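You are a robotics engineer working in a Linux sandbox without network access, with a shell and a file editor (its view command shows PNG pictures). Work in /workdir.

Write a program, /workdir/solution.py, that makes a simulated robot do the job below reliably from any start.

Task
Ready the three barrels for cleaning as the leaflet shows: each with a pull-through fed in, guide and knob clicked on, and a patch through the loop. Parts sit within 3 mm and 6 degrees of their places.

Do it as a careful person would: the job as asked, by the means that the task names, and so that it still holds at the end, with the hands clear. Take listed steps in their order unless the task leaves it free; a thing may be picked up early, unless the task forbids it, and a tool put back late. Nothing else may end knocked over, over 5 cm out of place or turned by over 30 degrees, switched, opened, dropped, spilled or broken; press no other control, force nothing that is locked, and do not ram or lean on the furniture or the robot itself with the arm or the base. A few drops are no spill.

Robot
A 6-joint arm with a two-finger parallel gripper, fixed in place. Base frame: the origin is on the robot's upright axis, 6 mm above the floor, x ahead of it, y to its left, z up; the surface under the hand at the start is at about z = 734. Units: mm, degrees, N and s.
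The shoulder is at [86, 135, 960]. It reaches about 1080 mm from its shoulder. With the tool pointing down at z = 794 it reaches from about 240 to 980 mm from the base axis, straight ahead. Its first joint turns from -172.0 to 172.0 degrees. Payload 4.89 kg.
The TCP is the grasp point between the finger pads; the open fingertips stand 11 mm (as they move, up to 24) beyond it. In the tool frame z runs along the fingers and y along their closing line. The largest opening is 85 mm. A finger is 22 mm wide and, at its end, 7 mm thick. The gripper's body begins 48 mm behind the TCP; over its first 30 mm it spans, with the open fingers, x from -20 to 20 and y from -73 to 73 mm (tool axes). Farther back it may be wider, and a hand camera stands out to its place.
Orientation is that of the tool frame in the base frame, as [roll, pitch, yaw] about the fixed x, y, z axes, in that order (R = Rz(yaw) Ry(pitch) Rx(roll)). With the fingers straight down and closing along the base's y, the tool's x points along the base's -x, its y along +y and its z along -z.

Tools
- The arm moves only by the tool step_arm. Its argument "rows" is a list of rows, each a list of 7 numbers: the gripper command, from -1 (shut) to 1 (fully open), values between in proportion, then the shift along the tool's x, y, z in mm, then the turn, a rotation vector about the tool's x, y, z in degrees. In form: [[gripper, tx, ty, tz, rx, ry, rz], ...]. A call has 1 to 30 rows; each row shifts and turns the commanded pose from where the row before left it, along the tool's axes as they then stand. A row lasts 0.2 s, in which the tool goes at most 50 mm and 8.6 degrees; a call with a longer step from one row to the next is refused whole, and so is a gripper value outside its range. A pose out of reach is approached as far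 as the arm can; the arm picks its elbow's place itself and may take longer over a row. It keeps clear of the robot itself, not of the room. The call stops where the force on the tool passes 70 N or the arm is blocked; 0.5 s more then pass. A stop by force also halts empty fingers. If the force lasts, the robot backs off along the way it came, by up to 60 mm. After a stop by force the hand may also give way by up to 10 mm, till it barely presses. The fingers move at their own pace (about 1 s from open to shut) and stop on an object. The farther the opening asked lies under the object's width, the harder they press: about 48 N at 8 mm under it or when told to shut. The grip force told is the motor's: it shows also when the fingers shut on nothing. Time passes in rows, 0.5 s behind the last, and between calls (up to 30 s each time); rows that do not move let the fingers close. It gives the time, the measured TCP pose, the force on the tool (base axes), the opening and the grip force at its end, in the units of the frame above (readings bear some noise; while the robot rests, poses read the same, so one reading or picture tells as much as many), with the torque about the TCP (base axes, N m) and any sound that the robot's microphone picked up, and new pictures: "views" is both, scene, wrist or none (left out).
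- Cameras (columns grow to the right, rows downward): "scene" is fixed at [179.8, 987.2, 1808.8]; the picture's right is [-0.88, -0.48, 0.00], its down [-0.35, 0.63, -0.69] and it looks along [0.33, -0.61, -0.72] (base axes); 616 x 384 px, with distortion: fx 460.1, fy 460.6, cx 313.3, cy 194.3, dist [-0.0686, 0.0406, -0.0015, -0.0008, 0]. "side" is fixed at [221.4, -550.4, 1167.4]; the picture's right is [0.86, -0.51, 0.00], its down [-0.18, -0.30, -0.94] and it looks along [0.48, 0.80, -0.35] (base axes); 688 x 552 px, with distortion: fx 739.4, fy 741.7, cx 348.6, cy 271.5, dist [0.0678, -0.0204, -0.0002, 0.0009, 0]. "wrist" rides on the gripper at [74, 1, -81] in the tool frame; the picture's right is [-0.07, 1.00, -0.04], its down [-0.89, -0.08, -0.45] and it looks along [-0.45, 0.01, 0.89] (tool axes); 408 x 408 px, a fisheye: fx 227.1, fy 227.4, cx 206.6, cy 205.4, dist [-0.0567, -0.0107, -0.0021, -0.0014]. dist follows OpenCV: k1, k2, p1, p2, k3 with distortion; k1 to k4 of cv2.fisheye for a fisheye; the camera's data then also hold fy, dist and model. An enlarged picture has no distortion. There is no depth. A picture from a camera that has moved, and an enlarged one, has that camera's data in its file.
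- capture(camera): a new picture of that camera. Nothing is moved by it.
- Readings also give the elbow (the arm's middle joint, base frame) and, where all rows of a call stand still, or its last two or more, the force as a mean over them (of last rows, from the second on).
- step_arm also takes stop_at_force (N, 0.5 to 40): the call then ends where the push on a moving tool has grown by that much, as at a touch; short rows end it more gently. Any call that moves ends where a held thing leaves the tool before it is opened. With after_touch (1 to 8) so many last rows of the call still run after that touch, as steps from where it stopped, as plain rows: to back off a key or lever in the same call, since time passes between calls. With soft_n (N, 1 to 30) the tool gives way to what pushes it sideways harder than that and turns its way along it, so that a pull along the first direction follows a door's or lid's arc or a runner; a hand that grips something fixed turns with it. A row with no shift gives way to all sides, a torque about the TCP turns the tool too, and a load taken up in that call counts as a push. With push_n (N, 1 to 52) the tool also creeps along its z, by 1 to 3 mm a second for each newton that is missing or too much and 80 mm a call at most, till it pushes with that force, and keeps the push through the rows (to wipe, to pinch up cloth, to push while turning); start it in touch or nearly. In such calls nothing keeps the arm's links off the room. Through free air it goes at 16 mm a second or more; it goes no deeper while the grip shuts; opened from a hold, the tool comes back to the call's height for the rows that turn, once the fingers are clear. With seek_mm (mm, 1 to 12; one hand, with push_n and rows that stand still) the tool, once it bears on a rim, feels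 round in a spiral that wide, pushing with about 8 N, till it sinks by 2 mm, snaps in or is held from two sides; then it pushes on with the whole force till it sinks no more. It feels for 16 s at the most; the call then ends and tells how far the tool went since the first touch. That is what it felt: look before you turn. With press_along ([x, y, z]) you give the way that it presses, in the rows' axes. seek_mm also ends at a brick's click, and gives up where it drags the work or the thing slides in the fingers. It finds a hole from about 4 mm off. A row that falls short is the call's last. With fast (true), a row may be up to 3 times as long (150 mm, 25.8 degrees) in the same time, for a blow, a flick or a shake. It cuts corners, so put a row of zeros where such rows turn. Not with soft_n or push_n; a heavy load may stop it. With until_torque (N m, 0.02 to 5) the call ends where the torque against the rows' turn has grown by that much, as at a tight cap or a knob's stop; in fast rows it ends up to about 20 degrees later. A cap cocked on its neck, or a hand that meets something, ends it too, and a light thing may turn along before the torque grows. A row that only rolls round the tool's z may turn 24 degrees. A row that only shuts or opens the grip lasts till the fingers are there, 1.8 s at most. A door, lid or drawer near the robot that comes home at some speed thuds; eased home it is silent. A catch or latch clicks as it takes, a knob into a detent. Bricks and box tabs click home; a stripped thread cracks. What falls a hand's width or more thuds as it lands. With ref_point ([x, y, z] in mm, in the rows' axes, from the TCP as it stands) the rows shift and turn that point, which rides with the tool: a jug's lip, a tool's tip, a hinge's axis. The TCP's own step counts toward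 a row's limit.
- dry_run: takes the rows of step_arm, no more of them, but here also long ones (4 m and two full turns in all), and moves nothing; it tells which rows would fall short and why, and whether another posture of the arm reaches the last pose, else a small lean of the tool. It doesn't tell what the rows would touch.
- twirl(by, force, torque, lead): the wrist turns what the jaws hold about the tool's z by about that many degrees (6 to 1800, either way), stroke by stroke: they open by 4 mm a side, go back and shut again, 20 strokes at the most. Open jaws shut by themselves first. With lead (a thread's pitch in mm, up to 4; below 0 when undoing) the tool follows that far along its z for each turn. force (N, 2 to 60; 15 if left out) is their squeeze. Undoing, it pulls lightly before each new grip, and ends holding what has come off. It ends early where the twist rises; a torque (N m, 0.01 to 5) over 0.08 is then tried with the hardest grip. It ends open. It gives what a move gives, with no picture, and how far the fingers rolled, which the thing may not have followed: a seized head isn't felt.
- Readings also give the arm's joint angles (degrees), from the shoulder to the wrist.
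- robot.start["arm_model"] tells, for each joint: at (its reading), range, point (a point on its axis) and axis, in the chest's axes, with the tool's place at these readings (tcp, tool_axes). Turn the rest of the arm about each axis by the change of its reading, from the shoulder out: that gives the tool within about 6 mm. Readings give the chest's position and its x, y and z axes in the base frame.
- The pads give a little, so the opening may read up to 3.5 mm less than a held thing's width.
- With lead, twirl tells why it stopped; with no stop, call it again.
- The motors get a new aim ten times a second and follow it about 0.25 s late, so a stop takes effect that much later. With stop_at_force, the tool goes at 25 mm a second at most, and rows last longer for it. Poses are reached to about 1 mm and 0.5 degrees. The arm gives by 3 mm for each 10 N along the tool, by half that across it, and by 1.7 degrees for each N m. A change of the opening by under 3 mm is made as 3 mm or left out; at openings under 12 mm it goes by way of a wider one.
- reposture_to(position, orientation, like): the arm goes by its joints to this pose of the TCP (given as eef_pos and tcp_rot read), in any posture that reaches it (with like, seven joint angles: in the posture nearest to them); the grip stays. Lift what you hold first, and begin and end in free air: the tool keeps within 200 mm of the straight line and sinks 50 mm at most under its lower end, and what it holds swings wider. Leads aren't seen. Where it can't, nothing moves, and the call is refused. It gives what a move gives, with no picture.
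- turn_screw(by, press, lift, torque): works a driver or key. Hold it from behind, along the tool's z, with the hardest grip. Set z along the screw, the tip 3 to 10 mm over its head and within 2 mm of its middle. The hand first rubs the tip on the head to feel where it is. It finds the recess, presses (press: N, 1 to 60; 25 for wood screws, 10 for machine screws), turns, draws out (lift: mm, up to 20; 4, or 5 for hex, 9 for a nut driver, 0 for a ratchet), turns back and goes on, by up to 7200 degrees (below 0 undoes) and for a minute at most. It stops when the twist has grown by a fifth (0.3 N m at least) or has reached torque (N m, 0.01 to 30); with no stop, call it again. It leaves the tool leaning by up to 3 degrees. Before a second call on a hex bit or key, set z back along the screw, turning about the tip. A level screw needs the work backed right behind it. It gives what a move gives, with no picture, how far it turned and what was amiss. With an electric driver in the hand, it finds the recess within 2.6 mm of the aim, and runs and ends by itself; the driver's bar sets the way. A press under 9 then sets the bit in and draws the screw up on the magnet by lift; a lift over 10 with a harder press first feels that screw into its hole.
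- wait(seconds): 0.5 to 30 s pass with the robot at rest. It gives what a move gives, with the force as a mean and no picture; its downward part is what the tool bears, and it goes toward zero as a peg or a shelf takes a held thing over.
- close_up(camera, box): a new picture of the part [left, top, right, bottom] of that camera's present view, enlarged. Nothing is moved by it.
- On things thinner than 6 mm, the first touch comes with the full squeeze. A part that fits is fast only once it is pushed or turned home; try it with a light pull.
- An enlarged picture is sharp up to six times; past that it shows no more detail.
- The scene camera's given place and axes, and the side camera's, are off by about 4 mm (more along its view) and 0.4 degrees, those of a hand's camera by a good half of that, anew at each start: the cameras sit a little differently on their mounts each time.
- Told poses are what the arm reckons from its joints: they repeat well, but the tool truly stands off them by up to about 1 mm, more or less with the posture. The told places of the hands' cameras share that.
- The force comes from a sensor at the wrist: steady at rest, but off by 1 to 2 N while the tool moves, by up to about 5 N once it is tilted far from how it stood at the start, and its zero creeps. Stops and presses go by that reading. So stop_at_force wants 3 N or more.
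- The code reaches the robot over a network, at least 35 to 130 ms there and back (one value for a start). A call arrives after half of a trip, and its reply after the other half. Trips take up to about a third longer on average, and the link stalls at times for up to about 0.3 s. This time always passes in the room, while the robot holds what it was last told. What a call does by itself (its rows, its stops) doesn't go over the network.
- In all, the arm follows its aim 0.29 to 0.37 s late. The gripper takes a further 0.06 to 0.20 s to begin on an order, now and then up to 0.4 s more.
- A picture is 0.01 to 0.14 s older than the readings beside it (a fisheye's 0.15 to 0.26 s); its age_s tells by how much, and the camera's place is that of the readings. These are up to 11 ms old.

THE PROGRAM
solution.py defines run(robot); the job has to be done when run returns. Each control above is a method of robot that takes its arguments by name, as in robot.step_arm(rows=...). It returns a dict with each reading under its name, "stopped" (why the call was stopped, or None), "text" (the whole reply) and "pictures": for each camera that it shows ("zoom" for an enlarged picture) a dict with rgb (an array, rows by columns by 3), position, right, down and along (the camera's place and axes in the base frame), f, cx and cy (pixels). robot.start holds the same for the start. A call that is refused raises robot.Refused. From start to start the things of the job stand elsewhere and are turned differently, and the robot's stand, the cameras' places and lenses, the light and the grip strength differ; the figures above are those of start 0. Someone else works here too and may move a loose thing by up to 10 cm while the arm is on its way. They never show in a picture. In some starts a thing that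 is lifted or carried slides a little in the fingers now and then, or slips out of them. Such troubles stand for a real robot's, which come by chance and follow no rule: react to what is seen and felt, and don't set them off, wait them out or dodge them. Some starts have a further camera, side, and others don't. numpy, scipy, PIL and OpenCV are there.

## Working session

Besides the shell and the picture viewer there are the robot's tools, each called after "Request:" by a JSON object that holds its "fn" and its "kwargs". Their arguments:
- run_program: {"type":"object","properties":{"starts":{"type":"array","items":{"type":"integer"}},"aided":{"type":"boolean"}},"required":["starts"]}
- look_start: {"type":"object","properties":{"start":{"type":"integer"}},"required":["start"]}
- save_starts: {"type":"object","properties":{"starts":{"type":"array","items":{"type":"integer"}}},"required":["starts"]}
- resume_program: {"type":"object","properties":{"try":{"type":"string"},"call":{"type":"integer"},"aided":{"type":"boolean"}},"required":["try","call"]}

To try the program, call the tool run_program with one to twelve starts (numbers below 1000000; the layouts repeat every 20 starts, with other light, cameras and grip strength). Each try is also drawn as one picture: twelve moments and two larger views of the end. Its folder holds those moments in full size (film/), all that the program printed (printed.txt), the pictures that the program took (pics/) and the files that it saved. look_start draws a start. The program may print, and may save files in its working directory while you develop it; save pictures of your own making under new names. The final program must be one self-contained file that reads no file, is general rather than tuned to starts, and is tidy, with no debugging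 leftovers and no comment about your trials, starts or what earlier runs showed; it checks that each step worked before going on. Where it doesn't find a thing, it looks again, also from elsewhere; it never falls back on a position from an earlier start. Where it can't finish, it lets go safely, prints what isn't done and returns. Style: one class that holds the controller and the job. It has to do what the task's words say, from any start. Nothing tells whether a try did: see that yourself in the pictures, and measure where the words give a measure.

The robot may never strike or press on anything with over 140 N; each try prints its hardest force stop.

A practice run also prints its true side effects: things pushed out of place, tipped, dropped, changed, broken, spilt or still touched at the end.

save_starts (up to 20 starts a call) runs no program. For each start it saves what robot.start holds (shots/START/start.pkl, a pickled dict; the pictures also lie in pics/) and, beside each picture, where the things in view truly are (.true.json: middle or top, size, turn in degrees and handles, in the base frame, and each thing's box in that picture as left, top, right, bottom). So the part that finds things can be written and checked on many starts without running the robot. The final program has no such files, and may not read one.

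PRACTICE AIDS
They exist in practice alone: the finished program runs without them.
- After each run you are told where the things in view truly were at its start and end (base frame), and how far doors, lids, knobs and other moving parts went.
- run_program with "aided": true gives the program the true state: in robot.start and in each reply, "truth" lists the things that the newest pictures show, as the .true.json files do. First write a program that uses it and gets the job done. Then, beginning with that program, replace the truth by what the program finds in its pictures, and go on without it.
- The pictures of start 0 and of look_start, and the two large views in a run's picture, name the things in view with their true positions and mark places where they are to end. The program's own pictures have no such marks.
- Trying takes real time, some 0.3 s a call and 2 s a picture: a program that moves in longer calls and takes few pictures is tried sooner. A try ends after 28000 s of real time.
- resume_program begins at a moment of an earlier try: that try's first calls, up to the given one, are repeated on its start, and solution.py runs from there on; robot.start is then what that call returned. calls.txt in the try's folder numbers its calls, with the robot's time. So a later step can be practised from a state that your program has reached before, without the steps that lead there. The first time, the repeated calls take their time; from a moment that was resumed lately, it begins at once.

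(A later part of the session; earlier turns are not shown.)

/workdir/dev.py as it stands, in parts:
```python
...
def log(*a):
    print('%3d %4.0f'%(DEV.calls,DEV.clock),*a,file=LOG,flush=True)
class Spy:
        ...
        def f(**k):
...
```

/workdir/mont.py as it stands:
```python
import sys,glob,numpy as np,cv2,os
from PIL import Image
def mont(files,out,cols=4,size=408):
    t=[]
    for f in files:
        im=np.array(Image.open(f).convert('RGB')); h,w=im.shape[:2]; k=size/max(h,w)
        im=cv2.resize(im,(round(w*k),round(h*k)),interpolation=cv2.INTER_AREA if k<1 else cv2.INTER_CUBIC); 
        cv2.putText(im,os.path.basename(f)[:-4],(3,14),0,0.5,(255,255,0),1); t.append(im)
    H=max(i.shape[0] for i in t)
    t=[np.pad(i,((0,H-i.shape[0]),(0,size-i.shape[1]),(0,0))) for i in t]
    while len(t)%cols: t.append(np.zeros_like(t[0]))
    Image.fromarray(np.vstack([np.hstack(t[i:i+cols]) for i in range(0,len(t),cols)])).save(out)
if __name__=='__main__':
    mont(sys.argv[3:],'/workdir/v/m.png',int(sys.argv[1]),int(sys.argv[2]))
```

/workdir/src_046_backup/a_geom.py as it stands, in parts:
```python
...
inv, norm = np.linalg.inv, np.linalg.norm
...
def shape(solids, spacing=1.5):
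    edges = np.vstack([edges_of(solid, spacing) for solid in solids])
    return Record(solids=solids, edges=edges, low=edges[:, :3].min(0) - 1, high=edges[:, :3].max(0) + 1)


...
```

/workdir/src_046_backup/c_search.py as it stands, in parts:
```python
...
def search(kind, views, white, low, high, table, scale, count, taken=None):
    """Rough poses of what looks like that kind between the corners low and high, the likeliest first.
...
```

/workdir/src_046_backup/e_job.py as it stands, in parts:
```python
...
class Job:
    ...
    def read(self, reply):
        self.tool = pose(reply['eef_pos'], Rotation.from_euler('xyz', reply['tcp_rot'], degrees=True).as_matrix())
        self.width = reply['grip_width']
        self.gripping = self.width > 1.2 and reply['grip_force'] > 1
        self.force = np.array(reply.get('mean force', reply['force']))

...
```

View /workdir/v/m.png

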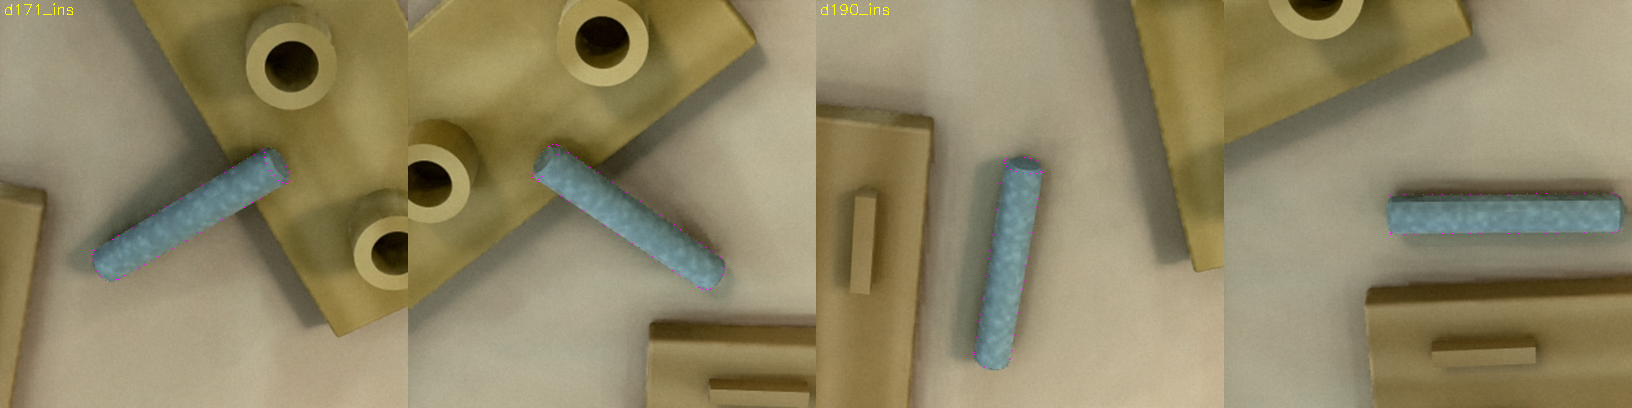

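```bash
cd /workdir && R=runs/047_start84; python mont.py 4 408 $R/d191_held.png $R/d194_held.png $R/d195_held.png $R/d205_held.png; awk '$1>=947 && $1<=957' $R/moves.txt
```

```text
948 [812.3, 39.5, 852.7] [-178.7, 55.2, -145.3] F [-2.63, 1.81, -0.9] M [-0.08, -0.37, -0.37] w 6.8 3.5 5 6
950 [810.8, 38.9, 847.0] [-178.4, 59.0, -145.0] F [-2.8, 1.5, -1.5] M [-0.01, -0.38, -0.36] w 6.8 2.6 2 
951 [810.7, 38.2, 826.3] [-178.4, 59.0, -145.1] F [-2.6, 1.3, -0.8] M [-0.02, -0.35, -0.36] w 6.8 3.5 12 6
953 [811.5, 39.0, 846.5] [-178.4, 59.0, -144.6] F [-2.8, 1.5, -1.6] M [0.0, -0.38, -0.37] w 6.8 3.4 3 
955 [813.0, 40.0, 846.6] [-179.4, 58.9, -145.9] F [-3.0, 1.3, -1.7] M [0.01, -0.42, -0.36] w 6.8 3.1 2 
956 [812.9, 39.2, 823.9] [-178.4, 59.1, -145.1] F [-2.5, 1.4, -1.0] M [0.02, -0.39, -0.33] w 7.1 3.9 12 6
```

View /workdir/v/m.png

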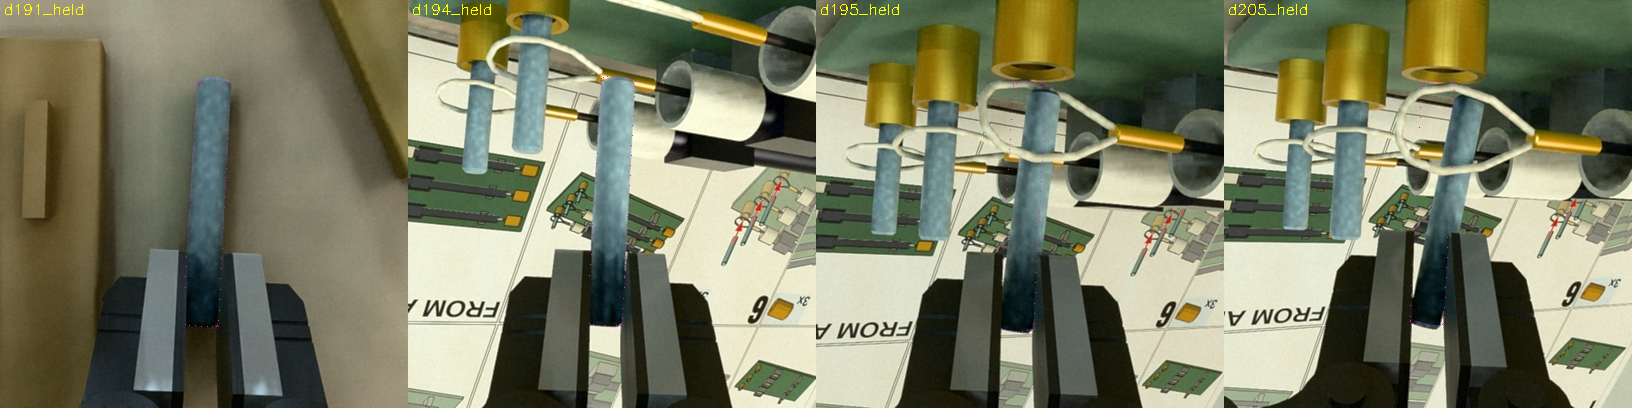

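```bash
cd /workdir && cat > slips.py <<'E'
import sys,glob,re
for d in sorted(sum((glob.glob(a) for a in sys.argv[1:]),[])):
    try: L=open(d+'/log.txt').read().split('\n'); M={int(l.split()[0]):l for l in open(d+'/moves.txt')}
    except Exception: continue
    kind=None; held=None
    for i,l in enumerate(L):
        if '=====' in l: kind=l.split()[3]
        if ' grasp ' in l: held=None
        if ' held ' in l and 'thing' not in l and held is None: held=int(l.split()[0])
        if 'STOP' in l and 'left the tool' in l:
            n=int(l.split()[0]); row=re.search(r'row (\d+)',l).group(1); of=re.search(r'of (\d+) \[',l).group(1)
            z=lambda k:[float(x) for x in re.search(r'\[(.*?)\]',M[k]).group(1).split(',')]
            k=max(x for x in M if x<=held) if held else None
            print(d[5:],kind,'call',n,'+%s'%(n-held if held else '?'),'row',row,'/',of,'rel',[round(a-b) for a,b in zip(z(n),z(k))] if k else '')
E
python slips.py 'runs/03[5-9]*' 'runs/04[0-6]*' | head -50; echo; python slips.py 'runs/047*' | grep -v '+?' | grep -v start84 | head -20
```

```text
035_start43 barrel call 40 +2 row 2 / 2 rel [0, 0, 72]
035_start44 barrel call 114 +2 row 2 / 2 rel [0, 0, 72]
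035_start44 guide call 195 +? row 1 / 3 rel 
035_start44 guide call 205 +? row 1 / 3 rel 
035_start44 guide call 215 +? row 1 / 3 rel 
035_start45 barrel call 77 +1 row 4 / 4 rel [0, 0, 25]
035_start45 patch call 688 +1 row 4 / 4 rel [0, 0, 25]
035_start45 patch call 789 +1 row 4 / 4 rel [0, 0, 25]
035_start47 barrel call 114 +2 row 2 / 2 rel [-1, 0, 72]
035_start48 barrel call 112 +1 row 4 / 4 rel [1, 0, 26]
035_start48 pull-through call 548 +76 row 2 / 3 rel [111, -304, 18]
035_start48 pull-through call 616 +144 row 1 / 2 rel [88, -173, 15]

047_start81 patch call 858 +1 row 4 / 4 rel [0, 0, 25]
047_start82 barrel call 110 +2 row 2 / 2 rel [0, 0, 73]
047_start82 barrel call 199 +5 row 4 / 4 rel [-82, -305, 70]Traceback (most recent call last):
  File "/workdir/slips.py", line 7, in <module>
    if '=====' in l: kind=l.split()[3]
                          ~~~~~~~~~^^^
IndexError: list index out of range
```

```bash
cd /workdir && sed -i "s/kind=l.split()\[3\]/kind=(l.split()+['?'])[3]/" slips.py && python slips.py 'runs/03[6-9]*' 'runs/04[0-6]*' | head -50; ls runs | sed 's/_start/ /' | awk '{a[$1]=a[$1]" "$2} END {for (k in a) if (k>="030") print k, a[k]}' | sort
```

```text
041_start47 barrel call 44 +3 row 9 / 10 rel [-126, -253, 80]
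045_start51 barrel call 112 +2 row 2 / 2 rel [-1, 0, 72]
045_start51 patch call 816 +1 row 4 / 4 rel [0, 0, 25]
045_start52 guide call 196 +1 row 3 / 4 rel [-1, 0, 14]
046_start60 barrel call 82 +2 row 2 / 2 rel [-1, 0, 72]
046_start60 barrel call 134 +2 row 2 / 2 rel [0, 0, 71]
046_start60 patch call 745 +3 row 4 / 8 rel [90, 100, 76]
046_start69 guide call 214 +3 row 18 / 25 rel [-90, 79, 87]
046_start69 guide call 244 +12 row 10 / 13 rel [-49, 68, 23]
030  3
031  3
032  26
033  26
034  26
035  40 41 42 43 44 45 46 47 48 49
036  41
037  41
038  40 43 45 47 49
039  47
040  48
041  47
042  40
043  40
044  40
045  50 51 52 53 54 55 56 57 58 59
046  60 61 62 63 64 65 66 67 68 69 73 78
047  80 81 82 83 84 85 86 87
```

```bash
cd /workdir && awk '$1>=82 && $1<=320' runs/047_start80/log.txt | cut -c1-150 | grep -v "lane True" | head -64
```

```text
 82  120 MISHAP INJECTED barrel
 92  132 REVIEW 1 -> 1 89/0.2
 92  132 ===== barrel 0
 98  138 inspect barrel [741.5 226.7 753.9] 0.79/58 by [ -1.1 -11.1  -6.6] [90.  -1.3  0.5] err [ 0.3  0.7 -1.1] d012_ins
 98  138  no grasp for roll 90 -> 0  0.0s
 98  138  grasp [-24.3   0.   18.2] tilt 3 j6 -72 room 2.7 open 26 back 0.0 roll 90 -> 45  0.1s
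107  159  held 0.75  w 12.8 [ 0.1  0.4 -0.2] [ 1.3  0.  -0.2] err [ 0.5 -0.3 -1. ] d013_held
111  166 MISHAP INJECTED barrel
121  178 REVIEW 1 -> 1 89/0.3
121  178 ===== barrel 0
133  199 inspect barrel [767.3 194.8 737.5] -0.47/116 by [-15.  -18.6  -2.7] [   9.2  104.9 -141.9] err [ 12.5   8.7 -31.4] d015_ins
153  230 stock barrel [771.6 492.  759.8] 0.84 [738.6 623.3 748.2] 0.60
159  268 inspect barrel [772.3 492.3 760.8] 0.79/2 by [-0.3  0.8  1.1] [-0.   0.  -0.3] err [ 0.4  0.3 -1. ] d016_ins
159  268  grasp [-24.3   0.   18.2] tilt 2 j6 -71 room 10.0 open 26 back 0.0 roll 1 -> 0  0.0s
168  280  held 0.85  w 12.8 [-0.1  0.2  0.1] [-0.2 -0.1 -0. ] err [ 0.2  0.3 -1. ] d017_held
174  287  held 0.83  w 12.8 [ 0.2 -0.1 -0.9] [ 0.5 -0.6  0.1] err [-0.2 -0.4 -0.7] d019_held
175  289    STOP stopped in row 6: the force on the tool changed by as much a of 7 [-0.9, -0.9, -2.6]
176  289  held 0.82  w 12.8 [ 0.2 -0.1 -1.8] [ 0.5 -1.2  0.1] err [ 0.5  0.7 -0.7] d020_held
180  293    STOP stopped in row 3: the force on the tool changed by as much a of 7 [-1.3, -0.9, -1.2]
181  293  held 0.62 SLID w 12.8 [-0.4  0.1 -8.1] [ 2.9 -0.  -0.1] err [0.3 1.1 1.9] d021_held
183  294  held 0.68 SLID w 12.8 [-0.  -0.1  4.7] [-0.3  4.4  0.1] err [-0.3  1.6  9.7] d022_held
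187  299    STOP stopped in row 3: the force on the tool changed by as much a of 4 [2.1, -0.1, -1.0]
188  299  held 0.32  w 13.2 [0. 0. 0.] [0. 0. 0.] err [-0.1  2.  -4.5] d023_held
188  299 MISHAP the barrel is not in the fingers
196  313 ===== barrel 0
203  320 inspect barrel [773.  492.1 760.6] 0.83/2 by [-0.1  0.1  6.6] [ 0.1  0.1 -0.4] err [ 0.1  0.  -1.2] d024_ins
203  320  grasp [-24.3   0.   18.2] tilt 0 j6 -71 room 10.0 open 26 back 0.0 roll 0 -> 0  0.0s
210  332  held 0.84  w 12.8 [ 0.   0.1 -0.1] [-0.3 -0.1  0. ] err [ 0.   0.1 -1.1] d025_held
216  339  held 0.81  w 12.8 [ 0.2  0.1 -1.3] [-0.1 -0.8 -0.1] err [ 0.2  0.5 -1.3] d027_held
217  341    STOP stopped in row 6: the force on the tool changed by as much a of 7 [-0.9, -0.7, -2.8]
218  341  held 0.79  w 12.8 [ 0.2  0.2 -1.6] [-0.6 -0.6 -0.1] err [ 0.1  0.3 -0.5] d028_held
222  345    STOP stopped in row 3: the force on the tool changed by as much a of 7 [-0.3, -0.4, -2.6]
223  345  held 0.63 SLID w 12.8 [-0.4  0.  -8.2] [ 2.5 -0.  -0.1] err [0.4 1.1 1.5] d029_held
225  346  held 0.70 SLID w 12.8 [ 0.  -0.4  5.3] [0.2 4.9 0.3] err [0.9 1.7 9.3] d030_held
229  351    STOP stopped in row 3: the force on the tool changed by as much a of 7 [-0.5, 0.0, -3.0]
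230  351  held 0.42  w 13.6 [0. 0. 0.] [0. 0. 0.] err [-0.   1.8 -4.1] d031_held
230  351 MISHAP the barrel is not in the fingers
235  362    STOP stopped in row 9: the force on the tool changed by as much a of 9 [-1.0, -0.7, -1.7]
247  376 REVIEW 1 -> 1 89/0.6
247  376 ===== barrel 0
253  382 inspect barrel [773.4 491.1 761. ] 0.82/2 by [0.8 0.2 5.9] [ 0.4 -0.3  0. ] err [ 0.5  0.1 -0.9] d033_ins
253  382  grasp [-24.3   0.   18.2] tilt 1 j6 -71 room 10.0 open 26 back 0.0 roll 0 -> 0  0.0s
262  394  held 0.85  w 12.8 [0.  0.2 0.1] [-0.4 -0.1 -0. ] err [-0.1  0.1 -0.9] d034_held
268  400  held 0.83  w 12.8 [ 0.2  0.1 -1. ] [-0.1 -0.6 -0. ] err [ 0.1  0.7 -0.5] d036_held
269  403    STOP stopped in row 6: the force on the tool changed by as much a of 7 [-0.1, -0.1, -2.3]
270  403  held 0.80  w 12.8 [ 0.3  0.2 -1.5] [-0.5 -0.8 -0.1] err [ 0.4  0.7 -0.6] d037_held
274  407    STOP stopped in row 3: the force on the tool changed by as much a of 7 [-0.3, -1.3, -2.2]
275  407  held 0.63 SLID w 12.8 [-0.4 -0.2 -7.8] [ 2.8 -0.  -0. ] err [0.6 1.  1.9] d038_held
277  408  held 0.68 SLID w 12.8 [ 0.1 -0.2  5.3] [-0.1  4.9  0.2] err [0.2 1.6 9.1] d039_held
281  412    STOP stopped in row 3: the force on the tool changed by as much a of 7 [-0.7, -0.5, -2.6]
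282  412  held 0.44 SLID w 13.6 [-0.1  0.7  0.4] [3.  0.  0.4] err [-0.4  2.9 -3. ] d040_held
284  414  held 0.49 SLID w 13.6 [0.1 0.1 2.4] [-0.   3.3  0. ] err [-0.8  2.3 -2.7] d041_held
287  418    STOP stopped in row 6: the force on the tool changed by as much a of 6 [1.6, -0.3, -1.8]
288  418  held 0.45  w 13.6 [ 0.1  0.1 -0.5] [ 0.2  0.  -0.1] err [-1.8  3.2 -4.8] d042_held
290  419  held 0.57 SLID w 13.6 [ 0.2  0.4 -2.9] [-0.   4.6  0.3] err [-1.3  3.1 -5.3] d043_held
294  424    STOP stopped in row 6: the force on the tool changed by as much a of 6 [0.9, -0.1, -0.3]
295  424  held 0.59 SLID w 13.6 [-1.   0.2 -0.2] [ 0.   0.  -0.3] err [-1.7  2.5 -2. ] d044_held
297  425  held 0.59  w 13.6 [0.  0.1 1.1] [-0.1  0.8 -0. ] err [-1.3  2.8 -1.5] d045_held
301  430    STOP stopped in row 6: the force on the tool changed by as much a of 6 [-0.4, -0.6, -1.2]
302  430  held 0.57  w 13.6 [-0.3 -0.   0.3] [0. 0. 0.] err [-1.4  2.8 -1.3] d046_held
304  431  held 0.59  w 13.6 [ 0.1 -0.   1.1] [-0.   0.9  0.1] err [-1.6  2.9 -1. ] d047_held
308  436    STOP stopped in row 6: the force on the tool changed by as much a of 6 [-1.3, -1.1, -0.7]
309  436  held 0.59  w 13.6 [-0.1 -0.   0.2] [-0.  -0.  -0.1] err [-1.9  2.5 -1.9] d048_held
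311  437  held 0.56  w 13.6 [ 0.1 -0.3  0.8] [-0.2  0.6  0.2] err [-1.5  3.4 -1.4] d049_held
```

```bash
cd /workdir && R=runs/047_start80; python mont.py 1 1632 $R/d012_ins.png $R/d015_ins.png; for n in 82 85 86 87; do echo "#### $n"; grep -E "MISHAP|Trace|Error" runs/047_start$n/log.txt | awk '{ $2=""; $3=""; print }' | cut -c1-60 | awk '{k=$0; sub(/^[0-9]+ +/,"",k); if (k==p) {printf " +%s",$1} else printf "\n%s",$0; p=k}' | head -32; echo; done
```

```text
#### 82

83   INJECTED barrel
110   stopped in row 2: the held thing left the tool; the co
139   INJECTED barrel
199   stopped in row 4: the held thing left the tool; the co
296   the barrel has moved +312
330   the fingers met something on their way
347   the barrel has moved
373   the fingers met something on their way
390   the barrel has moved +406
535   no barrel is to be seen +673
688   INJECTED guide +706
821   INJECTED pull-through +853
1056   INJECTED knob +1072
1135   the loop is not over the cup +1167
1188   the barrel is not at its place
1311   no barrel is to be seen +1434
1449   the barrel is not at its place
1523   the barrel cannot be put in place as it is held
1702   no barrel is to be seen
1883   INJECTED patch
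#### 85

218   INJECTED guide +235
253   the fingers met something on their way +264 +283 +294 +305 +316 +334 +345 +356 +367 +386 +397
485   the pull-through does not go into the bore +523
553   INJECTED pull-through
694   INJECTED knob
#### 86

120   INJECTED barrel
284   INJECTED pull-through
330   the pull-through lies where it cannot be gripped
353   INJECTED pull-through
371   the pull-through lies where it cannot be gripped +443 +453
468   the fingers met something on their way
478   the pull-through lies where it cannot be gripped +495 +505 +514 +524 +533 +550 +560 +569
585   the fingers met something on their way
603   the pull-through lies where it cannot be gripped +613 +622
638   the fingers met something on their way
648   the pull-through lies where it cannot be gripped
671   the fingers met something on their way
681   the pull-through lies where it cannot be gripped
697   the fingers met something on their way
707   the pull-through lies where it cannot be gripped
730   the fingers met something on their way
740   the pull-through lies where it cannot be gripped
756   the fingers met something on their way
766   the pull-through lies where it cannot be gripped +783 +793
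868   INJECTED patch
#### 87

82   INJECTED barrel
207   INJECTED guide +263
357   the pull-through does not go into the bore
389   INJECTED pull-through
406   the fingers met something on their way
576   the pull-through does not go into the bore
670   INJECTED knob
716   the fingers met something on their way
736   INJECTED knob
864   the knob lies where it cannot be gripped +869 +874 +879 +892 +897 +902 +907 +920 +925 +930 +935 +948 +953
1007   INJECTED patch +1026
```

View /workdir/v/m.png

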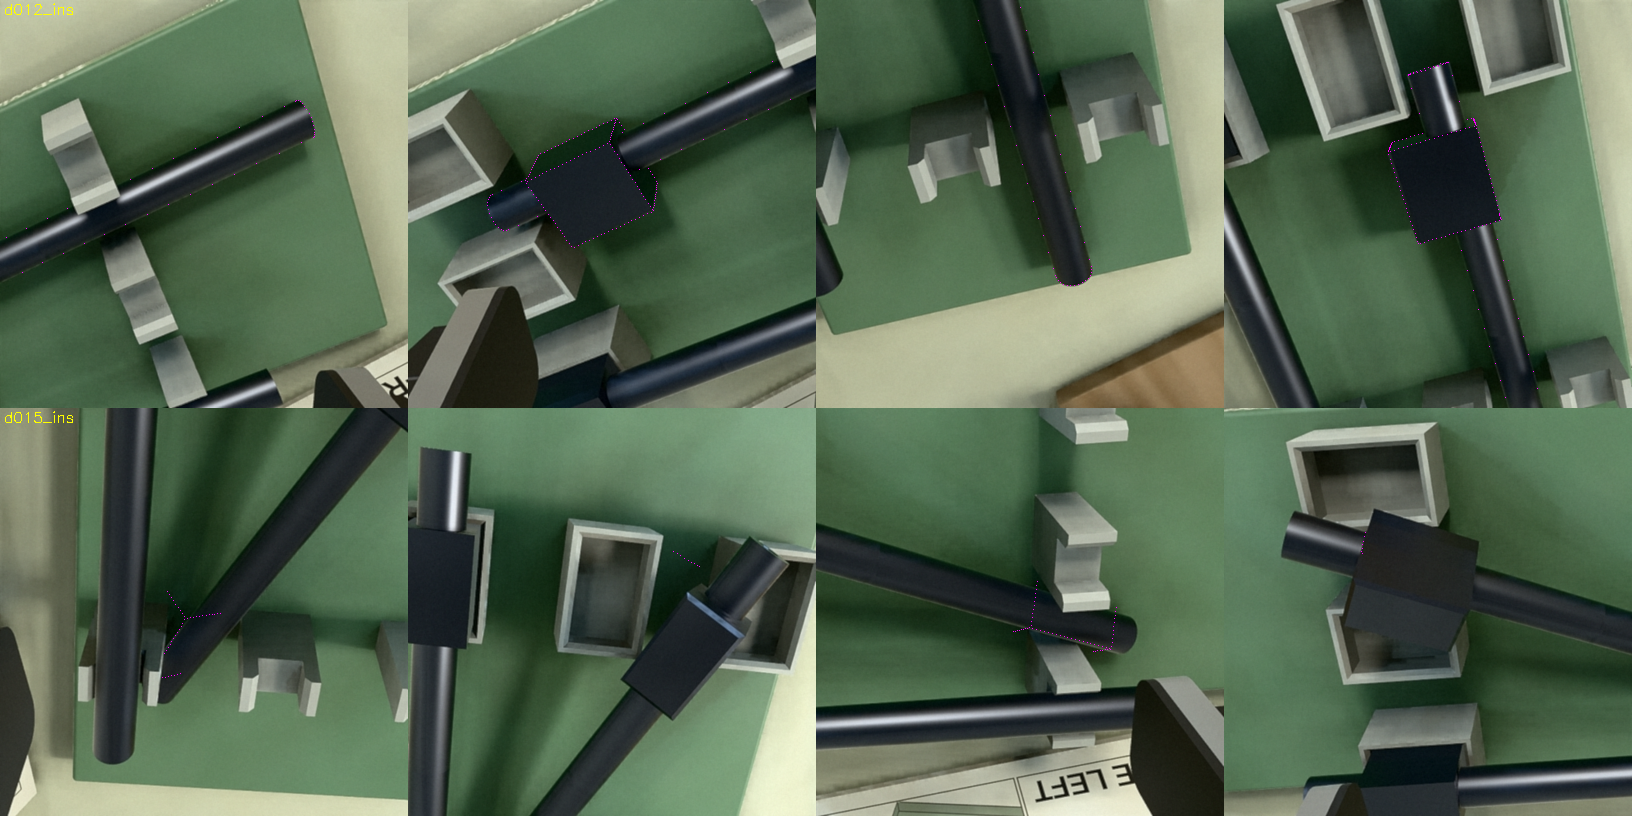

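```bash
cd /workdir && f() { awk -v a=$2 -v b=$3 '$1>=a && $1<=b' runs/047_start$1/log.txt | cut -c1-160 | grep -v "lane True" | grep -v =====; echo; }; f 82 199 330 | tail -22; f 85 236 283; f 86 285 330; f 86 354 371; f 86 455 468; f 87 855 864; f 83 286 290
```

```text
249  436 AT barrel 0 [0.3 0.7 0.2] [-0.3  0.1 -0.1]
261  459 inspect barrel [670.2 224.6 742.5] -0.51/116 by [ 0.9  4.  -1.3] [0.  0.1 2.9] err [-63.9 -69.4  -2. ] d030_ins
281  494 stock barrel [1007.   192.2  752.6] 0.54
293  546 inspect barrel [1000.7  171.4  751.5] 0.56/116 by [-21.4   3.   -2.8] [  13.5   -6.3 -172.4] err [107.3 -80.  -26. ] d031_ins
293  546  grasp [-26.4   0.   18.2] tilt 18 j6 -87 room 9.6 open 27 back 0.0 roll 30 -> 0  0.0s
296  562 MISHAP the barrel has moved
309  586 inspect barrel [1004.8  182.6  749.4] 0.53/116 by [-11.5   2.3  -3.2] [179.1  -0.1  -7.4] err [106.2 -68.5 -19. ] d032_ins
309  586  no grasp for roll -151 -> 0  0.0s
309  586  no grasp for roll -151 -> 45  0.0s
309  586  no grasp for roll -151 -> -45  0.0s
309  586  no grasp for roll -151 -> 60  0.0s
309  586  no grasp for roll -151 -> -60  0.0s
309  586  no grasp for roll -151 -> 90  0.0s
309  586  no grasp for roll -151 -> -90  0.1s
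309  586  no grasp for roll -151 -> 120  0.1s
309  586  grasp [-26.4   0.   18.2] tilt 13 j6 -88 room 10.0 open 27 back 0.0 roll -151 -> -120  0.0s
312  599 MISHAP the barrel has moved
325  624 inspect barrel [1010.2  208.8  761. ] 0.53/116 by [-26.5 -10.   -7. ] [-175.4    1.1    2. ] err [117.2 -42.3 -16.4] d033_ins
325  624  grasp [-26.4  -0.   18.2] tilt 18 j6 -87 room 10.0 open 27 back 0.0 roll 34 -> 0  0.0s
329  638    STOP stopped in row 5: the force on the tool changed by as much a of 9 [0.2, -0.5, -1.6]
330  639 MISHAP the fingers met something on their way

245  391 REVIEW 5 -> 5 77/0.7 81/0.2 86/0.5 80/0.4 87/0.4
249  399 inspect guide [743.2 350.8 762.5] 0.86/18 by [-3.5  4.7 -5.4] [ -0. -90.   0.] err [ 0.2 -0.2 -1.5] d040_ins
249  399  grasp [-0.6  0.  19.9] tilt 35 j6 -165 room 3.3 open 35 back 0.0 roll -26 -> -0  0.5s
252  408    STOP stopped in row 10: the force on the tool changed by as much  of 11 [2.0, -0.1, 0.1]
253  410 MISHAP the fingers met something on their way
260  429 inspect guide [743.9 350.7 762.6] 0.81/2 by [0.1 0.1 0.7] [-0. -0.  0.] err [ 0.9 -0.3 -1.4] d041_ins
260  429  grasp [-0.7  0.  19.8] tilt 45 j6 -141 room 0.6 open 35 back 0.0 roll -47 -> -0  0.5s
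263  440    STOP stopped in row 10: the force on the tool changed by as much  of 12 [1.7, -1.1, -1.2]
264  441 MISHAP the fingers met something on their way
274  456 REVIEW 5 -> 5 77/0.8 81/0.1 86/0.7 82/0.6 87/0.3
278  464 inspect guide [744.9 344.5 762.8] 0.77/2 by [0.2 6.3 0.7] [ 0. -0. -0.] err [ 0.9 -0.5 -1.2] d043_ins
278  464  grasp [-0.6  0.  19.9] tilt 35 j6 -166 room 4.7 open 35 back 0.0 roll -44 -> -0  0.6s
282  480    STOP stopped in row 10: the force on the tool changed by as much  of 12 [1.6, -1.1, 1.6]
283  481 MISHAP the fingers met something on their way

294  480 REVIEW 6 -> 6 85/1.0 81/0.3 84/1.2 78/0.4 78/0.7 85/0.4
302  489 inspect pull-through [826.9  87.  730.4] -0.24/38 by [ -3.9   5.4 -24. ] [  -1.7    1.3 -179.5] err [ 26.   43.6 -15.4] d049_ins
322  522 stock pull-through [683.7 229.9 753.7] 0.78 [715.4 231.7 754. ] 0.79 [803.6  80.3 748.8] 0.74
330  536 inspect pull-through [804.3  80.3 744.2] 0.82/2 by [-0.1  2.5 -3.9] [1.1 0.1 0.1] err [ 0.  -0.1 -1.8] d050_ins
330  536  no grasp for roll -22 -> 0  0.4s
330  536 MISHAP the pull-through lies where it cannot be gripped

363  584 REVIEW 6 -> 6 83/0.9 81/0.6 84/1.0 78/0.6 80/1.1 85/0.5
371  592 inspect pull-through [733.4 181.8 732.2] 0.84/38 by [ -0.8   6.6 -21.5] [23.3 -0.6  0.7] err [-0.8  0.2 -1.6] d054_ins
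371  592  no grasp for roll 2 -> 0  0.3s
371  592 MISHAP the pull-through lies where it cannot be gripped

462  744 inspect pull-through [733.3 181.3 732.4] 0.81/2 by [0.1 0.1 0.1] [0.1 0.  0. ] err [-0.8 -0.3 -1.5] d073_ins
462  744  grasp [-36.3   0.   23.5] tilt 7 j6 95 room 0.6 open 10 back 5.4 roll 2 -> -0  0.2s
467  754    STOP stopped in row 11: the force on the tool changed by as much  of 11 [1.4, -0.3, 0.1]
468  756 MISHAP the fingers met something on their way

856 1319  loop True 0.65 [-0.4 -0.2  0.1] roll -23 err [-0.1 -0.8 -0. ]  d144_rod
860 1329 inspect knob [813.3 343.  785.1] 0.80/2 by [0.3 0.3 0.5] [ 0.   0.1 -0.1] err [ 0.3 -1.   0.1] d145_ins
860 1329 AT knob 0 [0.3 0.3 0.5] [ 0.   0.1 -0.1]
864 1336 inspect knob [896.5 340.5 754. ] 0.71/2 by [-0.4  1.2 -5.9] [-0.  -3.   0.3] err [ 0.5 -0.5  0. ] d146_ins
864 1336  no grasp for roll 0 -> -0  0.1s
864 1336  lay_open
864 1336  no grasp for roll 0 -> 0  0.1s
864 1336 MISHAP the knob lies where it cannot be gripped

286  447 REVIEW 5 -> 5 80/0.7 86/0.4 89/0.6 83/0.5 77/0.4
290  455 inspect guide [832.8 112.4 764. ] 0.83/2 by [ 0.2 -0.   0.3] [ 0.  0. -0.] err [-0.2  0.4 -1. ] d043_ins
290  455  no grasp for roll -0 -> 0  0.3s
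290  455  lay_open
290  455  no grasp for roll -0 -> -0  0.3s
290  455 MISHAP the guide lies where it cannot be gripped
```

```bash
cd /workdir && python - <<'E'
from mont import *
import cv2
def half(f,i,n=2):
    im=cv2.imread('runs/047_start'+f+'.png'); o='v/%s.png'%f.replace('/','_'); cv2.imwrite(o,np.hstack([im[:,408*k:408*k+408] for k in i if 408*k<im.shape[1]])); return o
mont([half('82/d030_ins',(0,1)),half('85/d040_ins',(0,1)),half('86/d050_ins',(0,1)),half('86/d054_ins',(0,1)),half('87/d146_ins',(0,1)),half('83/d043_ins',(0,1))],'v/m.png',2,700)
E
grep -E "inspect barrel|MISHAP|lane False" runs/047_start82/log.txt | awk '$1>=139 && $1<=250' | cut -c1-150
```

```text
139  222 MISHAP INJECTED barrel
161  259 inspect barrel [771.6 255.2 739.2] 0.53/116 by [41.6 13.8 -1.4] [82.1  3.6 -2.9] err [ 44.7 -38.8  -8.6] d018_ins
187  333 inspect barrel [923.5 557.2 759.6] 0.86/2 by [-0.  -0.8  1.2] [ 0.7 -0.2  0. ] err [ 0.5  0.2 -0.6] d019_ins
199  352 MISHAP stopped in row 4: the held thing left the tool; the commanded pose is now the measured one
221  388 inspect barrel [837.  252.4 777.9] 0.83/116 by [ 0.2 -4.7 18.2] [53.1 -1.3 -3.1] err [ 0.2  0.1 -1.3] d023_ins
249  436 inspect barrel [841.8 251.9 777.4] 0.85/2 by [0.3 0.7 0.2] [-0.3  0.1 -0.1] err [-0.3 -0.1 -0.9] d029_ins
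```

View /workdir/v/m.png

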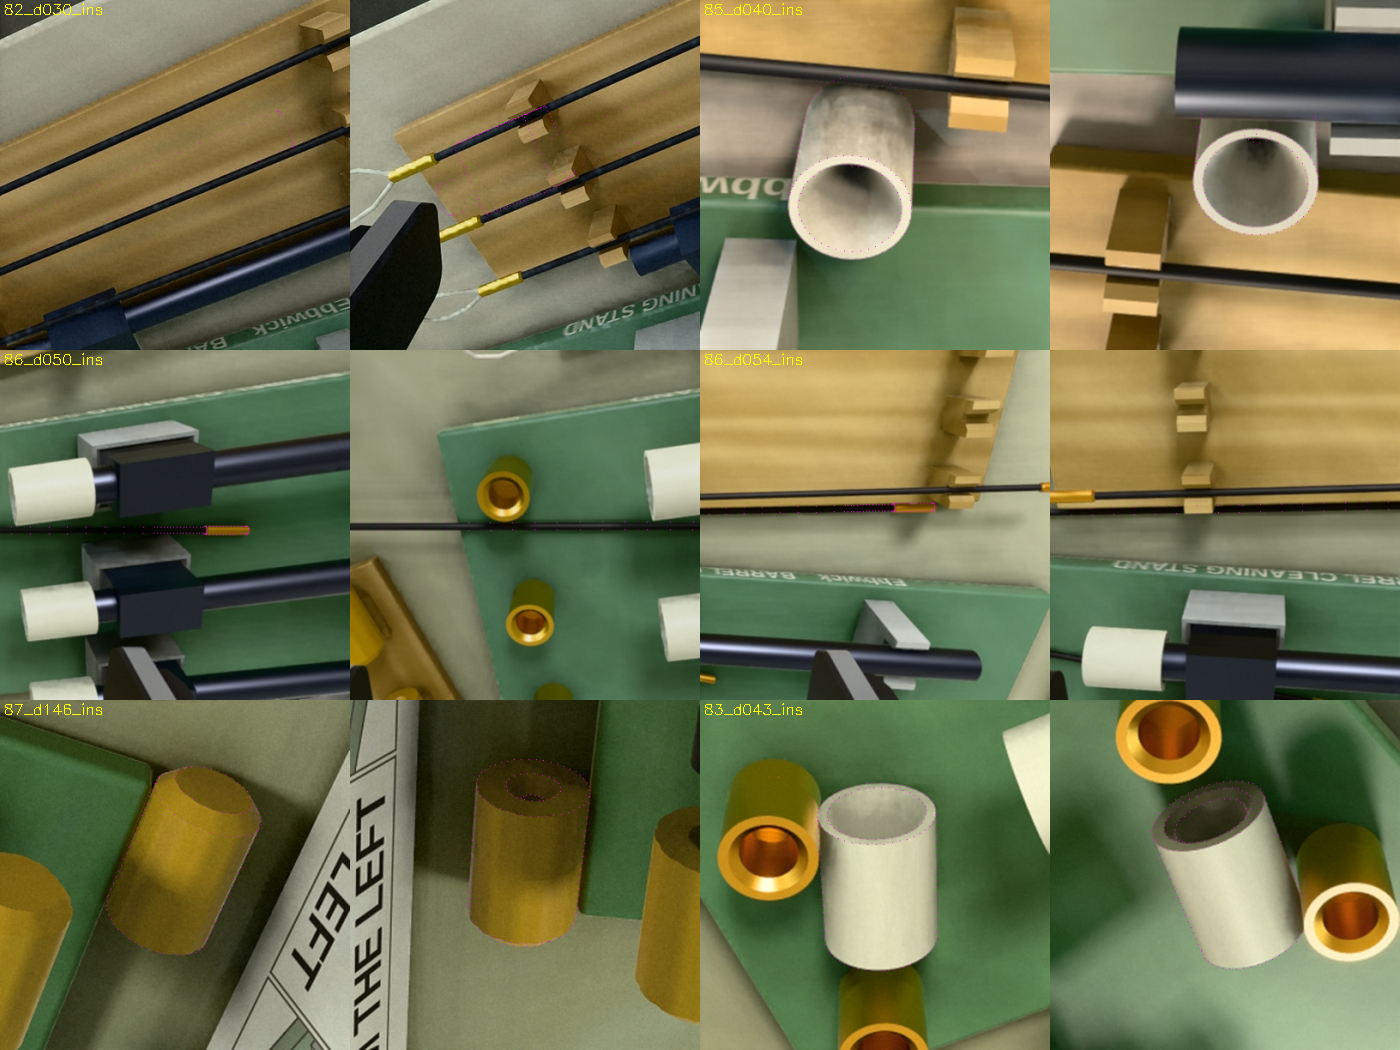

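```bash
cd /workdir && python - <<'E'
import glob,re,numpy as np,collections
T=collections.defaultdict(list);F=collections.defaultdict(list)
for d in glob.glob('runs/04[5-7]*'):
    for l in open(d+'/log.txt'):
        m=re.search(r'inspect (\S+) \[.*?\] (-?[\d.]+)/(\d+).*err \[(.*?)\]',l)
        if m:
            e=np.linalg.norm([float(x) for x in m[4].split()]); (T if e<6 else F)[m[1]].append((abs(float(m[2])),d[-2:]+':'+l.split()[-1][:4]))
for k in T:
    print(k,len(T[k]),'true lowest',sorted(T[k])[:7]); print('   false top',len(F[k]),sorted(F[k])[::-1][:5])
E
cat src/b_vision.py; cat t3.py off.py
```

```text
barrel 206 true lowest [(0.73, '62:d022'), (0.73, '82:d152'), (0.74, '82:d015'), (0.75, '82:d012'), (0.76, '62:d002'), (0.76, '62:d008'), (0.76, '78:d002')]
   false top 85 [(0.78, '82:d150'), (0.7, '82:d151'), (0.62, '82:d140'), (0.58, '82:d141'), (0.57, '82:d039')]
guide 220 true lowest [(0.68, '69:d048'), (0.68, '69:d050'), (0.77, '69:d042'), (0.77, '69:d044'), (0.77, '69:d049'), (0.77, '85:d043'), (0.78, '69:d043')]
   false top 5 [(0.85, '69:d047'), (0.44, '83:d032'), (0.34, '87:d033'), (0.34, '82:d053'), (0.25, '52:d034')]
pull-through 132 true lowest [(0.75, '62:d072'), (0.75, '85:d082'), (0.75, '86:d098'), (0.76, '50:d073'), (0.76, '62:d041'), (0.76, '62:d056'), (0.76, '86:d100')]
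   false top 22 [(0.69, '87:d056'), (0.64, '59:d082'), (0.62, '59:d087'), (0.62, '59:d084'), (0.61, '59:d073')]
knob 190 true lowest [(0.69, '87:d161'), (0.7, '87:d147'), (0.71, '50:d101'), (0.71, '87:d146'), (0.71, '87:d148'), (0.71, '87:d149'), (0.71, '87:d151')]
   false top 10 [(0.48, '82:d184'), (0.43, '87:d113'), (0.38, '85:d115'), (0.34, '82:d122'), (0.29, '83:d096')]
patch 175 true lowest [(0.58, '84:d187'), (0.62, '84:d190'), (0.69, '60:d153'), (0.69, '62:d150'), (0.69, '80:d332'), (0.69, '87:d182'), (0.7, '73:d154')]
   false top 2 [(0.84, '60:d157'), (0.46, '52:d177')]


# ---------------------------------------------------------------- pictures

def camera_of(picture):
    axes = np.column_stack([picture['right'], picture['down'], picture['along']])
    return pose(picture['position'], Rotation.from_matrix(axes).as_matrix())


def view_of(picture, camera, blockers):
    """A pinhole picture with its camera's pose and the things that may stand in its way."""
    tone = np.log(cv2.GaussianBlur(picture['rgb'].astype(np.float32), (0, 0), 0.8) + 50)
    streaks = cv2.blur(tone, (1, 7))
    grain = max(np.percentile(norm(streaks[:, 2:] - streaks[:, :-2], axis=2), 35), 0.005)
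    return Record(tone=tone, grain=grain, camera=camera, f=picture['f'],
                  centre=np.array([picture['cx'], picture['cy']]), blockers=blockers)


def project(view, points):
    local = apply(inv(view.camera), points)
    return view.centre + view.f * local[..., :2] / np.maximum(local[..., 2:], 1)


def within(view, pixels, margin=4):
    return ((pixels > margin) & (pixels < np.array(view.tone.shape[1::-1]) - 1 - margin)).all(-1)


def sample(image, pixels):
    pixels = pixels.astype(np.float32)
    return cv2.remap(image, pixels[..., 0], pixels[..., 1], cv2.INTER_LINEAR, borderMode=cv2.BORDER_REPLICATE)


def hidden(view, points, things):
    shares = np.concatenate([np.geomspace(0.003, 0.1, 14), np.arange(0.12, 0.8, 0.02)])
    rays = points[:, None] + (view.camera[:3, 3] - points)[:, None] * shares[:, None]
    return clearance(things, rays, 0).min(1) < -0.12


def visible_edges(part, view):
    """The points and tangents, in the shape's own frame, of the edges that the view shows."""
    frame = frame_of(part)
    points, tangents, radii = np.split(part.shape.edges, [3, 6], axis=1)
    to_eye = apply(inv(frame), view.camera[:3, 3]) - points
    to_eye -= tangents * (to_eye * tangents).sum(1, keepdims=True)
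    sine = np.minimum(np.abs(radii) / np.maximum(norm(to_eye, axis=1, keepdims=True), 1e-6), 1)
    points = points + unit(np.cross(tangents, to_eye)) * radii * np.sqrt(1 - sine ** 2)
    points = points + unit(to_eye) * np.abs(radii) * sine
    seen = within(view, project(view, apply(frame, points))) & (sine[:, 0] < 0.9)
    blockers = [part] + [other for other in view.blockers if other.name is not part.name]
    seen[seen] = ~hidden(view, apply(frame, points[seen]), blockers)
    return points[seen], tangents[seen]


def outline_shift(part, moved, view):
    """By how many pixels the part's edges lie elsewhere in the view once it has moved."""
    points, tangents = visible_edges(part, view)
    here, ahead, there = (project(view, apply(frame_of(which), points + by * tangents))
                          for which, by in ((part, 0), (part, 0.1), (moved, 0)))
    return np.percentile(np.abs(((there - here) * unit(ahead - here)[:, ::-1]) @ (1, -1)), 95)


def edge_peaks(view, pixels, normals, reach):
    """The offsets and strengths (0 to 1) of the colour steps that lie along each normal."""
    offsets = np.arange(-reach - 4, reach + 5)
    line = pixels[:, None] + offsets[:, None] * normals[:, None]
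    aside = normals[:, None, ::-1] * (1, -1)
    tone = np.mean([sample(view.tone, line + k * aside) for k in (-3, -1.5, 0, 1.5, 3)], axis=0)
    step = norm(tone[:, 2:] - tone[:, :-2], axis=2)
    before, here, after = step[:, 2:-4], step[:, 3:-3], step[:, 4:-2]
    rise = np.maximum(here - np.minimum(step[:, :-6], step[:, 6:]), 0)
    strength = np.where((here >= before) & (here > after), rise ** 2 / (rise ** 2 + (4 * view.grain) ** 2), 0)
    offsets = offsets[4:-4] + 0.5 * (after - before) / np.maximum(2 * here - before - after, 1e-6) * (strength > 0)
    return offsets, strength


def fit(sightings, spread):
    """The parameters that lay the shapes' edges best on the pictures, and the share of edges then matched.

    sightings(parameters) gives pairs of a thing and a view of it; spread is each parameter's likely size.
    A random search that narrows step by step finds the basin, and least squares finish.
    """
    spread = np.array(spread, float)
    best, chance = np.zeros(len(spread)), np.random.default_rng(0)

    def pixels_at(scaled, along=0.0):
        return [project(view, apply(frame_of(part), points + along * tangents))
                for (part, view), (points, tangents) in zip(sightings(scaled * spread), edges)]

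    for width in (1, 0.3, 0):
        pairs = sightings(best * spread)
        edges = [visible_edges(part, view) for part, view in pairs]
        pixels = pixels_at(best)
        if sum(map(len, pixels)) < 10:
            return best * spread, 0.0
        normals = [unit(ahead - here)[:, ::-1] * (1, -1) for here, ahead in zip(pixels, pixels_at(best, 0.1))]
        slopes = np.column_stack([((np.vstack(pixels_at(best + nudge)) - np.vstack(pixels)) * np.vstack(normals)).sum(1)
                                  for nudge in np.eye(len(spread)) * 0.01]) / 0.01
        sway = norm(slopes, axis=1)
        reach = int(np.clip(2.5 * width * sway.max(), 6, 90))
        peaks = [edge_peaks(view, here, normal, reach)
                 for (_, view), here, normal in zip(pairs, pixels, normals) if len(here)]
        offsets, strength = (np.vstack(column) for column in zip(*peaks))
        rows, steps = np.arange(len(slopes)), np.zeros((1, len(spread)))
        for jitter in width * 0.55 ** np.arange(6 if width else 0):
            blur = np.clip(0.2 * jitter * sway, 1.3, 10)[:, None]
            table = np.pad(strength, ((0, 0), (25, 25)))
            table = np.max([np.roll(table, k, 1) * np.exp(-0.5 * (k / blur) ** 2)
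                            for k in range(-int(2.4 * blur.max()), int(2.4 * blur.max()) + 1)], axis=0)
            steps = np.vstack([steps, chance.choice(steps, 1500) + jitter * chance.normal(size=(1500, len(spread)))])
            cells = np.clip(np.rint(steps @ slopes.T).astype(int) + reach + 25, 0, table.shape[1] - 1)
            merit = table[rows, cells].mean(1) - 0.003 * ((best + steps) ** 2).sum(1)
            steps = steps[np.argsort(-merit)[:40]]
        step = steps[0]
        for blur in (2, 1.5, 1.2, 1.2, 1.2):
            misses = offsets - (slopes @ step)[:, None]
            weights = strength * np.exp(-0.5 * (misses / blur) ** 2)
            weighted = slopes.T * weights.sum(1) * 0.3
            pull = slopes.T @ (weights * misses).sum(1) * 0.3 - (best + step)
            step = step + np.linalg.solve(weighted @ slopes + np.eye(len(spread)), pull)
        best = best + step
    return best * spread, weights.max(1).mean()


def wobbled(views, by, correction=np.eye(4)):
    """The views with their cameras corrected and each turned a little, as their told poses bear noise."""
    return [changed(view, camera=view.camera @ correction @ pose(axes=turn([*wobble, 0])))
            for view, wobble in zip(views, np.reshape(by, (-1, 2)))]


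def fitted(part, views, shift, swing, growth=0, wobble=0.06):
    """The part where the views show it, given its likely errors along and about its own axes and in its scale."""
    def moved(by):
        return changed(part, pose=part.pose @ pose(by[:3], turn(by[3:6])), scale=part.scale + by[6])

    by, match = fit(lambda by: [(moved(by), view) for view in wobbled(views, by[7:])],
                    [*np.ones(3) * shift, *np.ones(3) * swing, growth, *[wobble] * 2 * len(views)])
    return changed(moved(by), match=match)


def best_fit(guesses, views, *doubt):
    return max((fitted(guess, views, *doubt) for guess in guesses), key=lambda part: part.match)
exec(open('off.py').read())
import re
DEV=Record(cands=[])
def survey_of(d):
    l=[l for l in open(d+'/log.txt') if 'calib' in l][-1]; A=[np.array(a.split(),float) for a in re.findall(r'\[(.*?)\]',l) if "'" not in a]
    corr=pose(A[2],turn(A[3])); vs=[]
    for f in sorted(glob.glob(d+'/pics/*zoom.json'))[:10]:
        j=json.load(open(f))
        if j['position'][2]<1080 : continue
        j['rgb']=np.array(Image.open(f[:-4]+'png').convert('RGB')); v=view_of(j,camera_of(j)@corr,[]); v.rgb=j['rgb']; vs.append(v)
    S=L(sorted(glob.glob(d+'/state*'),key=lambda f:int(f.split('state')[1][:-4]))[0])
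    s=Job.__new__(Job); s.stand=thing(*S['stand']); s.loose=[]; s.placed={}; s.white=S['white']; s.false_sightings=[]
    return s,vs
if __name__=='__main__':
  for d in sys.argv[1:]:
    s,vs=survey_of(d); o=d[-2:]+' %d'%len(vs); t=time.time()
    DEV.cands=[]; s.take_stock(PARTS,vs)
    for kind,c in zip(PARTS,DEV.cands):
        got=[p for p in s.loose if p.kind==kind]; m=lambda p:p.match*p.score**.3
        rest=[p for p in c if all(norm(p.pose[:3,3]-g.pose[:3,3])>12 for g in got)]
        o+=' | %d min %2d'%(len(got),100*min(p.match for p in got))+' /%2d x%.2f'%(max([100*p.match for p in rest]+[0]),max([m(p) for p in rest]+[0])/min(map(m,got)))
    print(o,len(DEV.cands),'%.0fs'%(time.time()-t),flush=True)
import pickle, json, time, glob, sys, os
from PIL import Image
for f in sorted(glob.glob('/workdir/src/[a-e]_*.py')): exec(compile(open(f).read(),f,'exec'))
np.set_printoptions(precision=2, suppress=True, linewidth=200)
def L(f): return pickle.load(open(f,'rb'))
def V(f,corr=np.eye(4),w=None):
    z=L(f); tool=pose(z['p'],z['R'])
    v=view_of(z,camera_of(z)@corr,[] if w is None else [hand(tool,w)]); v.rgb=z['rgb']; v.tool=tool; return v
def draw(pairs,k=2,label=None):
    ims={}
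    for part,v in pairs:
        key=id(v.tone)
        if key not in ims: ims[key]=cv2.resize(v.rgb if hasattr(v,'rgb') else np.clip(np.exp(v.tone)-50,0,255).astype(np.uint8),None,fx=k,fy=k,interpolation=cv2.INTER_CUBIC)
        if part is None: continue
        p,t=visible_edges(part,v)
        for u in project(v,apply(frame_of(part),p)): cv2.circle(ims[key],tuple(int(x) for x in np.rint(((u+.5)*k-.5)*16)),16,(255,0,255),-1,cv2.LINE_AA,4)
    out=list(ims.values())
    if label: cv2.putText(out[0],label,(3,16),0,0.55,(255,0,0),2)
    return out
def show(ims,cols=2,size=None):
    size=size or ims[0].shape[1]
    ims=[cv2.resize(i,(size,round(i.shape[0]*size/i.shape[1])),interpolation=cv2.INTER_AREA) for i in ims]
    h=max(i.shape[0] for i in ims); ims=[np.pad(i,((0,h-i.shape[0]),(0,0),(0,0))) for i in ims]
    while len(ims)%cols: ims.append(ims[0]*0)
    Image.fromarray(np.vstack([np.hstack(ims[i:i+cols]) for i in range(0,len(ims),cols)])).save('/workdir/v/m.png')
STARTS=[0,2,3,5,6,8,10,11,14,15,16,19]
def load(f):
    out=[]
    for (kind,P,sc),pic,cam,bl in L(f):
        pic=dict(pic,rgb=cv2.imdecode(pic['rgb'],1))
        blk=[hand(b[1],b[3]) if b[0]=='hand' else thing(*b[:3]) for b in bl]
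        v=view_of(pic,cam,blk); v.rgb=pic['rgb']
        out.append((thing(kind,P,sc) if kind in SHAPES else None,v))
    return out
def sequences(kind,pattern='runs/035*'):
    for d in sorted(glob.glob(pattern)):
        seq=[];k=None
        for l in open(d+'/log.txt'):
            if '=====' in l: k=l.split()[3]
            if ' grasp ' in l or '=====' in l:
                if seq: yield seq
                seq=[]
            if l.rstrip().endswith('_held') and k==kind: seq.append(d+'/'+l.split()[-1]+'.pkl')
        if seq: yield seq
```

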